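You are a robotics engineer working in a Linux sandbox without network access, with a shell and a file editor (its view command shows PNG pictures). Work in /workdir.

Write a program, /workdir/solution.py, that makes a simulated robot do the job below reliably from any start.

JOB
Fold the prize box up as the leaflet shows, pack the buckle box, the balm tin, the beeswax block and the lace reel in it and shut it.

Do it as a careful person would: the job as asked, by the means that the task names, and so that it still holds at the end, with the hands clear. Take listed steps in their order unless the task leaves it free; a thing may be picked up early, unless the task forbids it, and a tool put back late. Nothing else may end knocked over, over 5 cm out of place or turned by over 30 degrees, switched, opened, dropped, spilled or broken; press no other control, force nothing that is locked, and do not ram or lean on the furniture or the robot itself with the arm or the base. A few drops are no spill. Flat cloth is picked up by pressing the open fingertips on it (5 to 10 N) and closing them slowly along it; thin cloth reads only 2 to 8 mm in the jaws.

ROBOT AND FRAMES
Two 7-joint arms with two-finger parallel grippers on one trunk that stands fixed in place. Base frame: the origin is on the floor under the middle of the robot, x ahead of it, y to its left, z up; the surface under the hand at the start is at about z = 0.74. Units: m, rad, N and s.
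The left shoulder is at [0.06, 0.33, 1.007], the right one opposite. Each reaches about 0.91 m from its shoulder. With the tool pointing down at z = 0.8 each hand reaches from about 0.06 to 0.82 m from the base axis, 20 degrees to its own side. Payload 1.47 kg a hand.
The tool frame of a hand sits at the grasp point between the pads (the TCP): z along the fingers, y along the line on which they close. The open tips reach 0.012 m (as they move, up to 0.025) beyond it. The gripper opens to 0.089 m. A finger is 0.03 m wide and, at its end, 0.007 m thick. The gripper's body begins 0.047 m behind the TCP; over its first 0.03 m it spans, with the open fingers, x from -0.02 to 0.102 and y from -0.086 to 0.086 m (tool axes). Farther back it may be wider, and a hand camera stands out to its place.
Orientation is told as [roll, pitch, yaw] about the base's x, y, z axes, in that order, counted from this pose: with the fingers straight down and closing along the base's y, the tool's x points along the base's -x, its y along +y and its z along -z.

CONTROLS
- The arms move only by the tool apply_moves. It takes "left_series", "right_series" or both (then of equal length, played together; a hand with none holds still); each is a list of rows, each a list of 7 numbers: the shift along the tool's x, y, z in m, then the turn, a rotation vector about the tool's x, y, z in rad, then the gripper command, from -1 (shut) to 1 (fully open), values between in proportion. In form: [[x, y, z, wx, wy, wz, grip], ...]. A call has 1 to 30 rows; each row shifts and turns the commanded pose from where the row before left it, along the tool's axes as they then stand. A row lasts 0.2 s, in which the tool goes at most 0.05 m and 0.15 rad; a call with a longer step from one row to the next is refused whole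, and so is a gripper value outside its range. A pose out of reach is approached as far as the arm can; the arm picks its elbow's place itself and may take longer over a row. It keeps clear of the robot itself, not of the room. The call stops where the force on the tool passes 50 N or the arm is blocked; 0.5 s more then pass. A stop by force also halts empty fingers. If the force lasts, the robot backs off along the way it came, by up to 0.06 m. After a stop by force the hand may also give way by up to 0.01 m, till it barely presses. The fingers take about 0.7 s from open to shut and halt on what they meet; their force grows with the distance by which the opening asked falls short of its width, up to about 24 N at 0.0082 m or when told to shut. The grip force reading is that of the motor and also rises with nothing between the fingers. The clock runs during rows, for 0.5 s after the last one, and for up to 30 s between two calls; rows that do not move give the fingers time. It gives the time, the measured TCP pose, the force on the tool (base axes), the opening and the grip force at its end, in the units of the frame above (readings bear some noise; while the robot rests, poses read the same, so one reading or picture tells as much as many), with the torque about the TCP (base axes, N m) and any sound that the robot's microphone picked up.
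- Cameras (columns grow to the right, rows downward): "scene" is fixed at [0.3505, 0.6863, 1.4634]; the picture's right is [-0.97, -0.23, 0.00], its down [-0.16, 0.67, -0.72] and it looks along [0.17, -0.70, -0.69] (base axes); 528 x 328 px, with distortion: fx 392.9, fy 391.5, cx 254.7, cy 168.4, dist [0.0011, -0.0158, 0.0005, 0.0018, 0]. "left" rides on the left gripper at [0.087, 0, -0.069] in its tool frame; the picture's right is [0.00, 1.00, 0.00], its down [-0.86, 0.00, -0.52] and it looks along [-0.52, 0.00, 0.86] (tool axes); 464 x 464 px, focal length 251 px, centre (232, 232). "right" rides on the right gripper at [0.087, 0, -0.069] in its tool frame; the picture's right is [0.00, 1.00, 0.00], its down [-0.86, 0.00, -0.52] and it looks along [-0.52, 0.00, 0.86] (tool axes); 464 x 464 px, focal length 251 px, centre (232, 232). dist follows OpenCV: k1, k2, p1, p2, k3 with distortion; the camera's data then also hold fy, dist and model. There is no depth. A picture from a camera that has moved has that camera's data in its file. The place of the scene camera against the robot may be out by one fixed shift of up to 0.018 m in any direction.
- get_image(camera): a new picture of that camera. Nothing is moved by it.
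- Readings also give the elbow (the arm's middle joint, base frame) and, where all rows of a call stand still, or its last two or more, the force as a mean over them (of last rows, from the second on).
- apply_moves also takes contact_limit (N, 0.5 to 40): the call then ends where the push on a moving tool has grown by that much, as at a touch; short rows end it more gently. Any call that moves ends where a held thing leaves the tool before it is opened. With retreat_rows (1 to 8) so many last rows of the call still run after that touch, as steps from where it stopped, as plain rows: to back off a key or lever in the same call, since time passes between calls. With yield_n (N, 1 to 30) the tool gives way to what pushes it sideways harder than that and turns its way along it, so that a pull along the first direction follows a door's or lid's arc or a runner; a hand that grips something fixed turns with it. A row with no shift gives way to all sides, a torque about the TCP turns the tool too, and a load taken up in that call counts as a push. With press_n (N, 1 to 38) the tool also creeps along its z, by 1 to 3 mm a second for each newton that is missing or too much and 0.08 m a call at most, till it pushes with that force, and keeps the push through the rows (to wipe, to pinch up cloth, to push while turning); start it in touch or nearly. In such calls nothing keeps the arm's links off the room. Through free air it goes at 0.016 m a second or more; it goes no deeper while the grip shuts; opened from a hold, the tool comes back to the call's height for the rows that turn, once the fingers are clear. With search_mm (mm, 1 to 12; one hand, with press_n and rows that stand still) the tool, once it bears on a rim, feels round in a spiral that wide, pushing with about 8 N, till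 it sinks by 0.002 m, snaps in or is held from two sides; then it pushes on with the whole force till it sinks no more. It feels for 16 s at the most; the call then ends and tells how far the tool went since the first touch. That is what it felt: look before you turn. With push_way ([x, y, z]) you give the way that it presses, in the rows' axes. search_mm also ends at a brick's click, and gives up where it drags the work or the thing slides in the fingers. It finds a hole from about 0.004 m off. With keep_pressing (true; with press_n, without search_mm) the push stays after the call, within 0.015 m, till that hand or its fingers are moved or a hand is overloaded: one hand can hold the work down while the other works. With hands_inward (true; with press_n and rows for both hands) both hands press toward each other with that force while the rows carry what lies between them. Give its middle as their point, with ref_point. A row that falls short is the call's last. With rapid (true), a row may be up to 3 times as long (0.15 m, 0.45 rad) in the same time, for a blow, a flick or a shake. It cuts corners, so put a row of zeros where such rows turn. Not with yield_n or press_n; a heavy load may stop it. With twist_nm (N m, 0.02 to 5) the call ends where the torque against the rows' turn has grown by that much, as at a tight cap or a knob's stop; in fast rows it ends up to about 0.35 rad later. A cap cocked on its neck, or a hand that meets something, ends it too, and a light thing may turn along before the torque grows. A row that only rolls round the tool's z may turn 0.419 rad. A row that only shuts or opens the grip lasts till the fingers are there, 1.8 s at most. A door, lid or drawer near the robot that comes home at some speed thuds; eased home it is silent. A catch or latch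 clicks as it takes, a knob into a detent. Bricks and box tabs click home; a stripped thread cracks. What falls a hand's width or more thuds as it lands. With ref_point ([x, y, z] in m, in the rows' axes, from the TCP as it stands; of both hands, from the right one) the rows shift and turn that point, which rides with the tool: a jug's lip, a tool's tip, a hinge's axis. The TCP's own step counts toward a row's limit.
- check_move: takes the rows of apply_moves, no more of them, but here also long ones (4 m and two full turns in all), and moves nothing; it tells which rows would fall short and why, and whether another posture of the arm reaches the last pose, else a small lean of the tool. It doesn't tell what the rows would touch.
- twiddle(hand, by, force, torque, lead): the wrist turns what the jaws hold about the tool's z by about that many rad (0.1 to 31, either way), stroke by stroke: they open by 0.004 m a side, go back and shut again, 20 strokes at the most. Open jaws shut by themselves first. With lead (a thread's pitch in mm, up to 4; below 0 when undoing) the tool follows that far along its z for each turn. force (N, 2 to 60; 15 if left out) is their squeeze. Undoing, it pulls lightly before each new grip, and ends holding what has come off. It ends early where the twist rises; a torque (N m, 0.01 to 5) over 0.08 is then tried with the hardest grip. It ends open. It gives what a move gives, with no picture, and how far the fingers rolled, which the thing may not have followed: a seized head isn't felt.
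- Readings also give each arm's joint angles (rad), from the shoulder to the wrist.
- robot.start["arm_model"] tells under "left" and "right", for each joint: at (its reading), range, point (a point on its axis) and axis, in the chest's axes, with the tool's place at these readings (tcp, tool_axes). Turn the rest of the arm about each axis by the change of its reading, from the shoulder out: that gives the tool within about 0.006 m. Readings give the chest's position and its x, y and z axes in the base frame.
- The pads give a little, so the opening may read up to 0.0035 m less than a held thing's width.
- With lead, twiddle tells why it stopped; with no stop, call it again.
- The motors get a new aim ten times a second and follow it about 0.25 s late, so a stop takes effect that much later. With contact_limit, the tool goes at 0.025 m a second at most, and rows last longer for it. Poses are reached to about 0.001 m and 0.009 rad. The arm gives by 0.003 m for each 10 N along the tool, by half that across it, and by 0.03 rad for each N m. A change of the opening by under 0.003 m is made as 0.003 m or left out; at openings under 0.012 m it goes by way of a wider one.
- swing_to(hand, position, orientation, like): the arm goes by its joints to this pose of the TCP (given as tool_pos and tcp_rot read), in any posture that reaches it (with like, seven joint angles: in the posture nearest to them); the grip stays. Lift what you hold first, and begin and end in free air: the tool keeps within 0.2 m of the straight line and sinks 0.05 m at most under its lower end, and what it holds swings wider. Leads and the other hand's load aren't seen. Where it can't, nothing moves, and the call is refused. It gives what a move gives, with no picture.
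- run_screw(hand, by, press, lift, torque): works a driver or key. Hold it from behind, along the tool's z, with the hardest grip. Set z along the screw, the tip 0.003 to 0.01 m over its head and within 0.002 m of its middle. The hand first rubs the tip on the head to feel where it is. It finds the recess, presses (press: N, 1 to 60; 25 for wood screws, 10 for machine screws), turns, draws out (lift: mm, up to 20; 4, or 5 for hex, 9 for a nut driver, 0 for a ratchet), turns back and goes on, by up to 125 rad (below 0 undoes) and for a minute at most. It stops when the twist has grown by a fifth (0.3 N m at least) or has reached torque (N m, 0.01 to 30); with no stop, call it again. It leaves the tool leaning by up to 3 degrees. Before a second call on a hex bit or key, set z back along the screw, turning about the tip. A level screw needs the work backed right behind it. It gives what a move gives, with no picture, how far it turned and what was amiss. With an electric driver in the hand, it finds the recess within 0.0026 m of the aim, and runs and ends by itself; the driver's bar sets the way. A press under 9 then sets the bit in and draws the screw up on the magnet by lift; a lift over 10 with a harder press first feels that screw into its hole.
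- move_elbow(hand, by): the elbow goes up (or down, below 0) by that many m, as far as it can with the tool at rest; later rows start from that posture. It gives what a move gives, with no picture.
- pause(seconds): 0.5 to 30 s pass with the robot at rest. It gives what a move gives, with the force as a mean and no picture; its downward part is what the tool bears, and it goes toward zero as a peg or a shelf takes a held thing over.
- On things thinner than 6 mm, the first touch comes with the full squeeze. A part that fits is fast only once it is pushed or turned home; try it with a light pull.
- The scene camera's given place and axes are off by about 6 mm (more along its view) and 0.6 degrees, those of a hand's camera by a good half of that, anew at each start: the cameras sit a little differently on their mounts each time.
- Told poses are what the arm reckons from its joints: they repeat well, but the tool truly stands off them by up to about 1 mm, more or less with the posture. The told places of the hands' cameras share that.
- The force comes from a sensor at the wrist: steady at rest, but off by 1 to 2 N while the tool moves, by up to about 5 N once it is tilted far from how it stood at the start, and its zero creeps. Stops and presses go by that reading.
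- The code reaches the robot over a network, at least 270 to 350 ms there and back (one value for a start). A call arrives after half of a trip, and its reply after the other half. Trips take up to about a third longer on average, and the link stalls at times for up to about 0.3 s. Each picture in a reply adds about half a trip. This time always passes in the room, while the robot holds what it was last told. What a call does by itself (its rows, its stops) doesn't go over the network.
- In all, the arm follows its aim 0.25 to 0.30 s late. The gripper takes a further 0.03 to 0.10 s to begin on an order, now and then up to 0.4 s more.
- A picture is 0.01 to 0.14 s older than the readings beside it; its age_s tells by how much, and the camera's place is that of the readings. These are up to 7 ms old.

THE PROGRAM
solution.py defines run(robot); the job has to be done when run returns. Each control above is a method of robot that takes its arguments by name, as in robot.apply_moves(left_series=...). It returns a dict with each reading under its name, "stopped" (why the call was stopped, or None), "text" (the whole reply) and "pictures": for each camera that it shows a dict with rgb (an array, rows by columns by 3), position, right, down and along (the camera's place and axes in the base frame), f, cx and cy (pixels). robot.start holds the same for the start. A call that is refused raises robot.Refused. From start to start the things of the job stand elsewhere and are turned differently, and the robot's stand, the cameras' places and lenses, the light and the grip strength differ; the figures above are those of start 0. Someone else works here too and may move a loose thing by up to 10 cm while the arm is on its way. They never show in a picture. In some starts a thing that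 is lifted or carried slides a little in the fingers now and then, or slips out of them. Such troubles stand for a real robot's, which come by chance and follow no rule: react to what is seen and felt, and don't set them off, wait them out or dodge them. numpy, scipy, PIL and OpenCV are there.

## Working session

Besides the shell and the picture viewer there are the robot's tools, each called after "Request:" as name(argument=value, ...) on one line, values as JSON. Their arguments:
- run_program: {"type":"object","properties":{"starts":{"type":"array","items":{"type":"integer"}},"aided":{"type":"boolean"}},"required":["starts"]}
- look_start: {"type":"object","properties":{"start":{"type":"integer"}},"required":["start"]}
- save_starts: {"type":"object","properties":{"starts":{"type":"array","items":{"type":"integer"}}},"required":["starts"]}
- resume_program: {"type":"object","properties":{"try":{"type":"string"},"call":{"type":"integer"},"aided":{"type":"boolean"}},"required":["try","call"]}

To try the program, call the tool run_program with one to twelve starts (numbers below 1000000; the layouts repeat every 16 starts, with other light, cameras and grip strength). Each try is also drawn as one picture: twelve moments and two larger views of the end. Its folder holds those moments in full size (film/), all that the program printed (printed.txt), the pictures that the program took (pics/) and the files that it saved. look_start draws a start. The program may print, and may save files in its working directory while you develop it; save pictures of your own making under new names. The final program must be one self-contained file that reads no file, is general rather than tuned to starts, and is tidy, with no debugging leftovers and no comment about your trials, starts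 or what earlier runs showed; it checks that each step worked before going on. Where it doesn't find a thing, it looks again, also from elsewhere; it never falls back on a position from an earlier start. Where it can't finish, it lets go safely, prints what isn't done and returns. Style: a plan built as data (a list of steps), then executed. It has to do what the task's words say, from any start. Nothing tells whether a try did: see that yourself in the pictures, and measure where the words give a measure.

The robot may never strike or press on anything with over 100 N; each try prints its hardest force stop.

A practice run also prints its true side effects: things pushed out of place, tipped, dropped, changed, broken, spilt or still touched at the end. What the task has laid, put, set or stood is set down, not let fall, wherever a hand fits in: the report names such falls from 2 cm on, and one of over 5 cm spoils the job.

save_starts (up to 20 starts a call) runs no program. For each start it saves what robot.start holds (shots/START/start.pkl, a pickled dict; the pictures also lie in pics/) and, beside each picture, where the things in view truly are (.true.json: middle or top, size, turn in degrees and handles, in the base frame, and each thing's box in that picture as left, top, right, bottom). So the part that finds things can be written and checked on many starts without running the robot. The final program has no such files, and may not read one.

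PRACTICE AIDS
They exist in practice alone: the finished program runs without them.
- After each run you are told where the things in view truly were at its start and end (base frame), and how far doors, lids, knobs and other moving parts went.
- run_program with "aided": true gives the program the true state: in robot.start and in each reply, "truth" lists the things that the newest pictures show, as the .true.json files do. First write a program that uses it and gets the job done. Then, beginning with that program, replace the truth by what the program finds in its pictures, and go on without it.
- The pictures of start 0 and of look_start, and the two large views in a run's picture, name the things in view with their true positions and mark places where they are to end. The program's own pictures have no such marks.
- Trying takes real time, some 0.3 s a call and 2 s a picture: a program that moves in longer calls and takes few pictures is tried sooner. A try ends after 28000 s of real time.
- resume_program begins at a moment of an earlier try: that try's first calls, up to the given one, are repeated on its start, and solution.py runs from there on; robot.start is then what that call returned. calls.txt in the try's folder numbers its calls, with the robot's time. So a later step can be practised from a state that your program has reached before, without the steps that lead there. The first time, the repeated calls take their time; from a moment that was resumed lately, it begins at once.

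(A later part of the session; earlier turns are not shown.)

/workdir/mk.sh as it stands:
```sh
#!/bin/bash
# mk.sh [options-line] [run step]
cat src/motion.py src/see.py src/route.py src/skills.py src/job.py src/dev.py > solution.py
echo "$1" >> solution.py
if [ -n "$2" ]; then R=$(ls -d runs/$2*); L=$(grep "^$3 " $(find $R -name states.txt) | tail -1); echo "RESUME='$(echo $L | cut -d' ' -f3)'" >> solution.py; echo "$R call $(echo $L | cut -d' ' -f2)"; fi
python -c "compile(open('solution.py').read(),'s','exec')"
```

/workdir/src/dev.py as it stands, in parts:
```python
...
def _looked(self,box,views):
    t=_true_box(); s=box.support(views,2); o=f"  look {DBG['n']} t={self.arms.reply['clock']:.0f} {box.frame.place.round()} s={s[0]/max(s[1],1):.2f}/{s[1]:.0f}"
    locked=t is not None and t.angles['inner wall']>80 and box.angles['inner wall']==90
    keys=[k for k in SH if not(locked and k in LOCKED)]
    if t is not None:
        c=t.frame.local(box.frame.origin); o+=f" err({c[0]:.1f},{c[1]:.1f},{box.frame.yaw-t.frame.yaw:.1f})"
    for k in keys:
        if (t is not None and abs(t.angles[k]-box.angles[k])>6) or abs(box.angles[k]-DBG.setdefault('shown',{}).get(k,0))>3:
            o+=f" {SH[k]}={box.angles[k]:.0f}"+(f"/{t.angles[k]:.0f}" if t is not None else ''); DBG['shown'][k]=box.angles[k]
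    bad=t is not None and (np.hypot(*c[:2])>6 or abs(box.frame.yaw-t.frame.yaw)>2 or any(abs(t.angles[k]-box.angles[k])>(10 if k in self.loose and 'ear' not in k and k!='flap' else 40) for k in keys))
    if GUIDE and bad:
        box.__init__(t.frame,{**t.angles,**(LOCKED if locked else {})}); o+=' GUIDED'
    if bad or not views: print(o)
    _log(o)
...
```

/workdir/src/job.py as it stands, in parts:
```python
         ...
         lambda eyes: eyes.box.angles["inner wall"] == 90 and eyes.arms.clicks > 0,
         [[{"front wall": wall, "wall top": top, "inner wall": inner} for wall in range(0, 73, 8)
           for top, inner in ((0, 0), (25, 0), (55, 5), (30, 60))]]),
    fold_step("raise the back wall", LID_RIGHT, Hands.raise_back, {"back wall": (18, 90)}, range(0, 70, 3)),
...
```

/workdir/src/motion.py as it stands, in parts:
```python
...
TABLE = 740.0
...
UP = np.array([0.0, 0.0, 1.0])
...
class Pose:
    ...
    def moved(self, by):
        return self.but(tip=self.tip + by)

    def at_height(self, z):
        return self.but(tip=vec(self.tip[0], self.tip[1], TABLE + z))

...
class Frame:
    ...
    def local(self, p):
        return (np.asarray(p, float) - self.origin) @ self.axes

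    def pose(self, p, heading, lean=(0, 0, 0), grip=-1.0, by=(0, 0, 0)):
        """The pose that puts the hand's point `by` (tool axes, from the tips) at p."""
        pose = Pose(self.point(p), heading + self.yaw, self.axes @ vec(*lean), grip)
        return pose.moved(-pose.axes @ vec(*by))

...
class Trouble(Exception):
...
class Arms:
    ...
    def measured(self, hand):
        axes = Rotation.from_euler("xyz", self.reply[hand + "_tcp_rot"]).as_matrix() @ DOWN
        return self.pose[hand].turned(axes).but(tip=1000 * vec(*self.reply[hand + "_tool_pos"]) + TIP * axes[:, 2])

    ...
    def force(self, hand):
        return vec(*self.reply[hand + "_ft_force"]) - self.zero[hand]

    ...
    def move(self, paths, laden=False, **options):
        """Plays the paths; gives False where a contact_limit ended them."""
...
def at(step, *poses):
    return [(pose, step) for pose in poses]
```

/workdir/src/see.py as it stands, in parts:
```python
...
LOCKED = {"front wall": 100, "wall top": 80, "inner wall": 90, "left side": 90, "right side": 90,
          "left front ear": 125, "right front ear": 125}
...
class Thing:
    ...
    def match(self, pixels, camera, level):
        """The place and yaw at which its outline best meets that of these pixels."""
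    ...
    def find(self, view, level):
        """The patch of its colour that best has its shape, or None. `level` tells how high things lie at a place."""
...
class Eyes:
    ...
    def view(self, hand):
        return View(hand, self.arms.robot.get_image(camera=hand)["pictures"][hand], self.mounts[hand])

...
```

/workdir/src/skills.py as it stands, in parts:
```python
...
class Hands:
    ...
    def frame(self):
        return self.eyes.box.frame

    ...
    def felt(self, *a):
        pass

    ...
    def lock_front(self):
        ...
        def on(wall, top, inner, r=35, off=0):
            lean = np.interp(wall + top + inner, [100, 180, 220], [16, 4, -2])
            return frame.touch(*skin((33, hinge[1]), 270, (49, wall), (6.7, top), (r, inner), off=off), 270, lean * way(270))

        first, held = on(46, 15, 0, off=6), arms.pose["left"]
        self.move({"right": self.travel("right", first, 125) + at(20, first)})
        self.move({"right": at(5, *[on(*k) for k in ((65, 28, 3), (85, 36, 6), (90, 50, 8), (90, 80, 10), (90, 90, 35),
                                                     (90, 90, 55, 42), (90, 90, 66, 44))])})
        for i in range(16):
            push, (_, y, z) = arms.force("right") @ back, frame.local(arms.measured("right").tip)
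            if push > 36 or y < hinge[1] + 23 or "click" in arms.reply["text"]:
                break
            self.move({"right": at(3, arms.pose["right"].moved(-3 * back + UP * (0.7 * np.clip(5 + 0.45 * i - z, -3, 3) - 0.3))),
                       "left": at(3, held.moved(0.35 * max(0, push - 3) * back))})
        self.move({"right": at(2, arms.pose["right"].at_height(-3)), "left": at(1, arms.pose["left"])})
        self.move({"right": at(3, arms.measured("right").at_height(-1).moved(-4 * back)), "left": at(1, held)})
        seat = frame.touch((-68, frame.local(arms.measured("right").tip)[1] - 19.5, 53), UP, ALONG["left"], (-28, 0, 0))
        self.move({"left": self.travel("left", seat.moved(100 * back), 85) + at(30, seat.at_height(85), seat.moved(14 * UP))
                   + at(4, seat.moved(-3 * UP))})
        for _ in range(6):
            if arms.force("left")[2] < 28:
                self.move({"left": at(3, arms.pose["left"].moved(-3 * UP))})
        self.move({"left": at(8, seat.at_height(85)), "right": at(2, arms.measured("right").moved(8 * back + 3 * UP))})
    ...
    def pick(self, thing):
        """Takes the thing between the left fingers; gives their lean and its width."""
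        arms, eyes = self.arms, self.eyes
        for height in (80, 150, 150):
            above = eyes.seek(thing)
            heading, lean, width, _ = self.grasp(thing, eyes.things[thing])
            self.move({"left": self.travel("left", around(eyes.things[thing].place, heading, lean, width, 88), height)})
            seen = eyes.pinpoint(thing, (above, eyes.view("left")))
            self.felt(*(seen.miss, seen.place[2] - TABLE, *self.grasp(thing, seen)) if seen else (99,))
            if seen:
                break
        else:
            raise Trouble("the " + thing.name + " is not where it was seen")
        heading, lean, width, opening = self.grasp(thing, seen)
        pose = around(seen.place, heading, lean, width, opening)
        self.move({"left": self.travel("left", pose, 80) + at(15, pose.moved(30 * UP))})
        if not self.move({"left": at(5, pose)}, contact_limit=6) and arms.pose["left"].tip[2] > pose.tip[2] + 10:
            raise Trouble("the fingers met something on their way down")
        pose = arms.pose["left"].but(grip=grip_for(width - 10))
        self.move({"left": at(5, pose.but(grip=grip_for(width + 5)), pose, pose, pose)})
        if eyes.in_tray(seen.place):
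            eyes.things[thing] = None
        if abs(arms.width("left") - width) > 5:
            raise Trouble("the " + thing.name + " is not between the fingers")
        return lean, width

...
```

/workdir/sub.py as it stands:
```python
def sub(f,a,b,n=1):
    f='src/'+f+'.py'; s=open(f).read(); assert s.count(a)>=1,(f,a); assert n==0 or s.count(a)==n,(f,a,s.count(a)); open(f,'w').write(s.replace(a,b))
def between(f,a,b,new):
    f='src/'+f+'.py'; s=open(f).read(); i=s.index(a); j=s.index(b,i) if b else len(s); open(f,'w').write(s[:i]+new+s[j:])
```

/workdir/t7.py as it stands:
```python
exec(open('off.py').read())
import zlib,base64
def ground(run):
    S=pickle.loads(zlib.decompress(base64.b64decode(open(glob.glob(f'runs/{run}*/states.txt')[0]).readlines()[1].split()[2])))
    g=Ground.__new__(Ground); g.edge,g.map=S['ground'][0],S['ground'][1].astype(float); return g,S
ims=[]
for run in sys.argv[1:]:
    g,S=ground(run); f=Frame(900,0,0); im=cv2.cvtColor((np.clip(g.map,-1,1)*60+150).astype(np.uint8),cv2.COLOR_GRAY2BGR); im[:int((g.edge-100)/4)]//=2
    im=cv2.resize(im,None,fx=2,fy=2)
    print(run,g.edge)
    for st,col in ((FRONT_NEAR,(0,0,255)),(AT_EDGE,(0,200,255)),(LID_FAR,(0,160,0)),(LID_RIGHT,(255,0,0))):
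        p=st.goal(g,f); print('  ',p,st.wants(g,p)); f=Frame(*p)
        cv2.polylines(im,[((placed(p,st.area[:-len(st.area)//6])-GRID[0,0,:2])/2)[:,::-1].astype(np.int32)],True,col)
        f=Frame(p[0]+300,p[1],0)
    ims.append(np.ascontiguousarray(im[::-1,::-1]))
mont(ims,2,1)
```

```bash
cd /workdir; python t7.py 058_start38 057_start22 058_start30 058_start20 2>&1 | cut -c1-200
```

```text
058_start38 220.0
   [ 376. -312.  -74.] [ -16.   -37.2  -16.    -8.6 -408.5 -123.5 -231.4  -23.6 -147. ]
   [ 358. -176. -114.] [  -8.   -10.9  -48.   -27.  -291.4 -280.9 -433.1   -9.9  -21.9   -6.3]
   [ 328. -280.  -90.] [ -16.   -11.5  -80.    -9.6 -422.4 -120.  -204.7 -259.3 -398. ]
   [ 400. -192. -196.] [ -14.   -51.   -16.   -15.1 -300.8 -167.1 -279.   -19.  -133.1]
057_start22 220.0
   [ 376. -312.  -74.] [ -16.   -37.2  -16.    -8.6 -408.5 -123.5 -231.4  -23.6 -147. ]
   [ 358. -176. -114.] [ -11.   -10.9  -48.   -27.  -291.4 -280.9 -433.1   -9.9  -21.9   -6.3]
   [ 328. -280.  -90.] [ -16.   -11.5  -80.    -9.6 -422.4 -120.  -204.7 -259.3 -398. ]
   [ 400. -192. -196.] [ -16.   -51.   -16.   -15.1 -300.8 -167.1 -279.   -19.  -133.1]
058_start30 360.0
   [ 478. -136.  -90.] [ -24.   -21.5  -80.   -29.  -294.6 -238.  -160.5  -91.3 -218. ]
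   [ 478. -128.  -90.] [ -21.   -21.5  -80.   -19.3 -292.5 -343.  -275.4  -53.3 -130.   -40. ]
   [ 484. -208.  -74.] [ -12.    -5.2  -16.     2.1 -442.8 -278.8  -24.9 -438.1 -577.5]
   [ 538.  -64. -180.] [ -25.   -66.5  -80.   -18.6 -301.7 -327.  -106.  -195.  -283. ]
058_start20 360.0
   [502.   0. -90.] [ -20.   -45.5  -80.   -80.5 -213.8 -262.  -104.3 -170.5 -242. ]
   [496.   0. -90.] [ -39.   -39.5  -80.   -69.7 -248.2 -361.  -228.8 -157.5 -148.   -22. ]
   [490.  -8. -90.] [ -24.   -33.5  -80.   -21.6 -273.6 -282.   -26.8 -446.6 -560. ]
   [ 592.   16. -180.] [ -44.  -120.5  -80.   -20.7 -328.3 -381.   -17.8 -283.5 -337. ]
```

View /workdir/v/m.png

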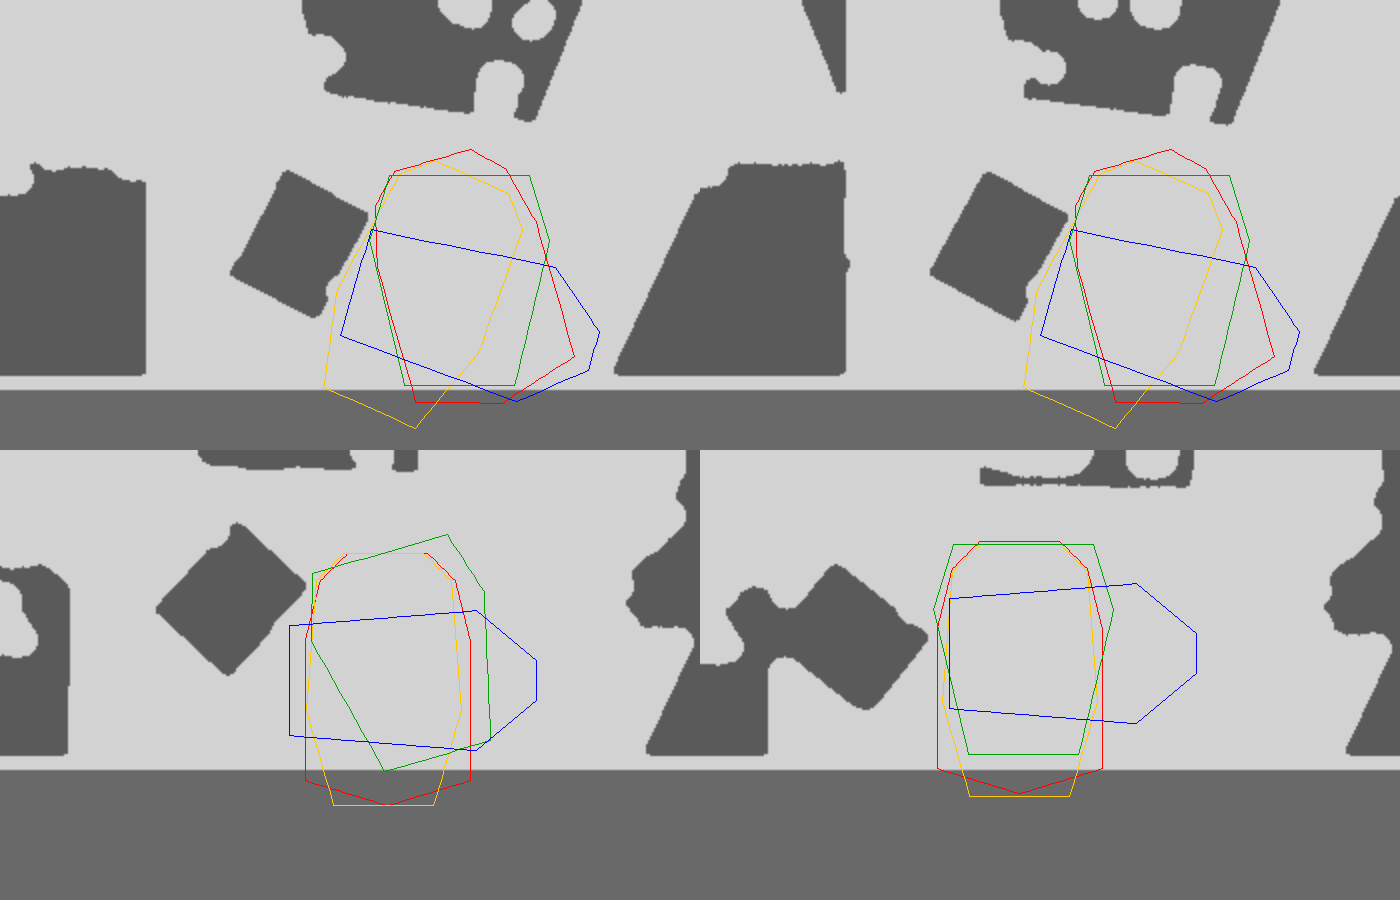

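```bash
cd /workdir; cat > t13.py <<'E'
import re,glob,sys
for R in sys.argv[1:]:
  for f in sorted(glob.glob(f'runs/{R}*/moves.txt')):
    o=''; pick=None; L=open(f).read().split('\n')
    for i,l in enumerate(L):
        m=re.match(r'\d+ (pick|pack) t=\S+ L\((\S+),(\S+),(\S+)\) e\d+ (?:q\S+ )?w(\d+)',l)
        if not m: continue
        if m[1]=='pick': pick=m
        elif 'stopped' in l: o+=f" | dz{int(m[4])-int(pick[4])} w{pick[5]}>{m[5]}"+('' if 'touch' in l else ' SLIP')
    print(f.split('/')[1],o)
E
python t13.py 052 054 057 058; sed -n '/^\[4\]/,/^\[5\]/p' runs/058_start21/moves.txt | sed 's/stops so far.*//' | tail -32 | cut -c1-150
```

```text
052_start18 
052_start19 
052_start22 
052_start25 
054_start22 
054_start25 
054_start28 
057_start22  | dz-9 w65>65 | dz-9 w52>52 | dz-9 w60>60 | dz-9 w48>48
057_start25  | dz-9 w65>65 | dz-10 w52>52
057_start28  | dz-9 w65>65 | dz-9 w52>52 | dz-9 w60>60 | dz-9 w48>48
058_start17  | dz-8 w65>65 | dz-9 w51>51 | dz-8 w60>60 | dz-9 w47>47
058_start20  | dz-9 w65>65 | dz-8 w52>52 | dz-8 w60>60 | dz-9 w48>48
058_start21  | dz-9 w66>66 | dz-9 w52>52 | dz-9 w60>60 | dz-9 w48>48
058_start29  | dz-9 w65>65 | dz-9 w52>52 | dz-9 w60>60 | dz-9 w48>48
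058_start30  | dz-8 w65>65 | dz-9 w52>52 | dz-9 w60>60 | dz-9 w48>48
058_start38 
152 square t=403.9 L(-108,-1,37) e1 R(108,1,37) e1 box(0,0) 0/0 
153 square t=405.8 L(-124,0,80) e1 R(124,-0,80) e1 box(0,0) 0/0 
154 press t=410.0 L(31,38,15) e1 lF(1,-1,0) box(0,0) 0/0 
155 press t=411.5 L(32,39,9) e6 lF(-3,-3,13) box(1,1) 0/0 
156 press t=412.8 L(32,39,9) e12 lF(-7,-6,24) box(1,2) 0/0 
157 press t=414.1 L(33,39,9) e16 lF(-9,-8,31) box(2,2) 0/0 
158 lock_front t=421.0 lF(-6,-6,29) R(48,-125,125) e0 box(3,3) 0/0 
159 lock_front t=423.9 lF(-5,-6,29) R(33,-151,59) e1 box(3,3) 0/0 
160 lock_front t=430.8 lF(-4,-5,28) R(33,-25,57) e1 box(4,3) 0/0 
161 lock_front t=434.1 lF(-4,-5,28) R(33,-36,10) e1 box(4,4) 0/0 
162 lock_front t=435.4 L(35,41,9) e17 lF(-3,-4,28) R(33,-39,8) e1 box(4,4) 0/0 
163 lock_front t=436.8 L(35,41,9) e17 lF(-3,-4,28) R(33,-42,6) e0 box(4,4) 0/0 
164 lock_front t=438.1 L(35,41,9) e17 lF(-3,-4,28) R(33,-45,5) e0 box(4,4) 0/0 
165 lock_front t=439.5 L(35,41,9) e17 lF(-3,-4,27) R(33,-48,6) e0 box(4,4) 0/0 
166 lock_front t=440.8 L(35,41,9) e17 lF(-3,-4,27) R(34,-49,6) e2 rF(1,2,0) box(4,4) 0/0 
167 lock_front t=442.1 L(35,41,9) e17 lF(-3,-4,28) R(33,-50,7) e3 rF(1,7,-0) box(4,4) 0/0 WT=82 
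168 lock_front t=443.4 L(35,41,9) e17 lF(-4,-7,29) R(34,-50,7) e6 rF(2,14,-0) box(4,4) -1/0 
169 lock_front t=444.8 L(35,40,9) e17 lF(-5,-10,30) R(33,-51,7) e8 rF(2,17,-2) box(4,3) -1/0 
170 lock_front t=446.1 L(36,39,9) e18 lF(-7,-14,34) R(33,-53,8) e10 rF(2,21,-3) box(4,2) -1/0 
171 lock_front t=447.4 L(37,37,10) e19 lF(-5,-17,34) R(33,-55,9) e11 rF(2,23,-10) box(5,-0) -2/1 
172 lock_front t=449.7 L(37,37,9) e19 lF(-4,-16,33) R(31,-55,3) e12 rF(6,15,12) box(5,-0) -2/0 
173 lock_front t=452.1 L(38,38,9) e18 lF(-1,-9,28) R(31,-55,3) e5 rF(5,6,12) box(5,-0) -2/0 
174 lock_front t=457.0 L(-55,-75,59) e2 lF(-2,-3,10) rF(3,2,13) box(4,-1) -2/0 
175 lock_front t=458.2 L(-55,-75,58) e4 lF(-9,-8,24) rF(4,3,12) box(4,-1) -2/0 
176 lock_front t=459.3 L(-55,-75,58) e7 lF(-11,-9,33) rF(4,3,12) box(4,-1) -2/0 
177 lock_front t=461.6 L(-55,-76,85) e1 lF(1,-1,0) R(31,-48,6) e1 box(5,-0) -2/0 IW=97 
178 go t=465.8 L(-309,-23,200) e0 R(65,60,219) e1 box(5,-0) -2/0 
179 unwind t=467.6 R(63,61,220) e0 box(5,-0) -2/0 
180 unwind t=472.4 L(-309,-23,200) e0 box(5,-0) -2/0 
182 go t=475.0 L(-310,-23,200) e1 R(-23,109,236) e1 box(5,-0) -2/0 
  look 183 t=475 [359. -98. -96.] s=0.99/2518 err(0.8,-1.2,0.3)
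[5] raise the back wall (call 183) q19,-30,1,145,1,65,105 q23,1,8,110,0,69,-54
```

```bash
cd /workdir; cat > ed.py <<'E'
from sub import *
S='skills'; J='job'; V='see'; R='route'
between(S,'        for i in range(16):','        self.move({"right": at(2, arms.pose["right"].at_height(-3))','''        with suppress(Trouble):         # the jolt with which the wall snaps through may end a call
            for i in range(16):
                push, (_, y, z) = arms.force("right") @ back, frame.local(arms.measured("right").tip)
                if push > 36 or y < hinge[1] + 23 or "click" in arms.reply["text"]:
                    break
                rise = 0.7 * np.clip(5 + 0.45 * i - z, -3, 3) - 0.3
                self.move({"right": at(3, arms.pose["right"].moved(-3 * back + rise * UP)),
                           "left": at(3, held.moved(0.35 * max(0, push - 3) * back))})
''')
sub(J,'''         [[{"front wall": wall, "wall top": top, "inner wall": inner} for wall in range(0, 73, 8)
           for top, inner in ((0, 0), (25, 0), (55, 5), (30, 60))]]),''','''         [[LOCKED] + [{"front wall": wall, "wall top": top, "inner wall": inner} for wall in range(0, 73, 8)
                      for top, inner in ((0, 0), (25, 0), (55, 5), (30, 60))]]),''')
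sub(S,'''pose.tip[2] + 10:
            raise Trouble("the fingers met something on their way down")
''','''pose.tip[2] + 6:
            raise Trouble("the fingers met something on their way down")
        now = thing.find(eyes.view("left"), lambda place: seen.place[2] - TABLE)
        self.felt(*(now.miss, *(now.place - seen.place) @ pose.axes) if now else (99,))
        if now and np.linalg.norm(now.place - seen.place) > 12:
            raise Trouble("the " + thing.name + " has been moved")
''')
sub('dev',"    if bad or not views: print(o)","    if bad and views: print(o)")
E
python ed.py; bash mk.sh ""
```

```text
(no output)
```

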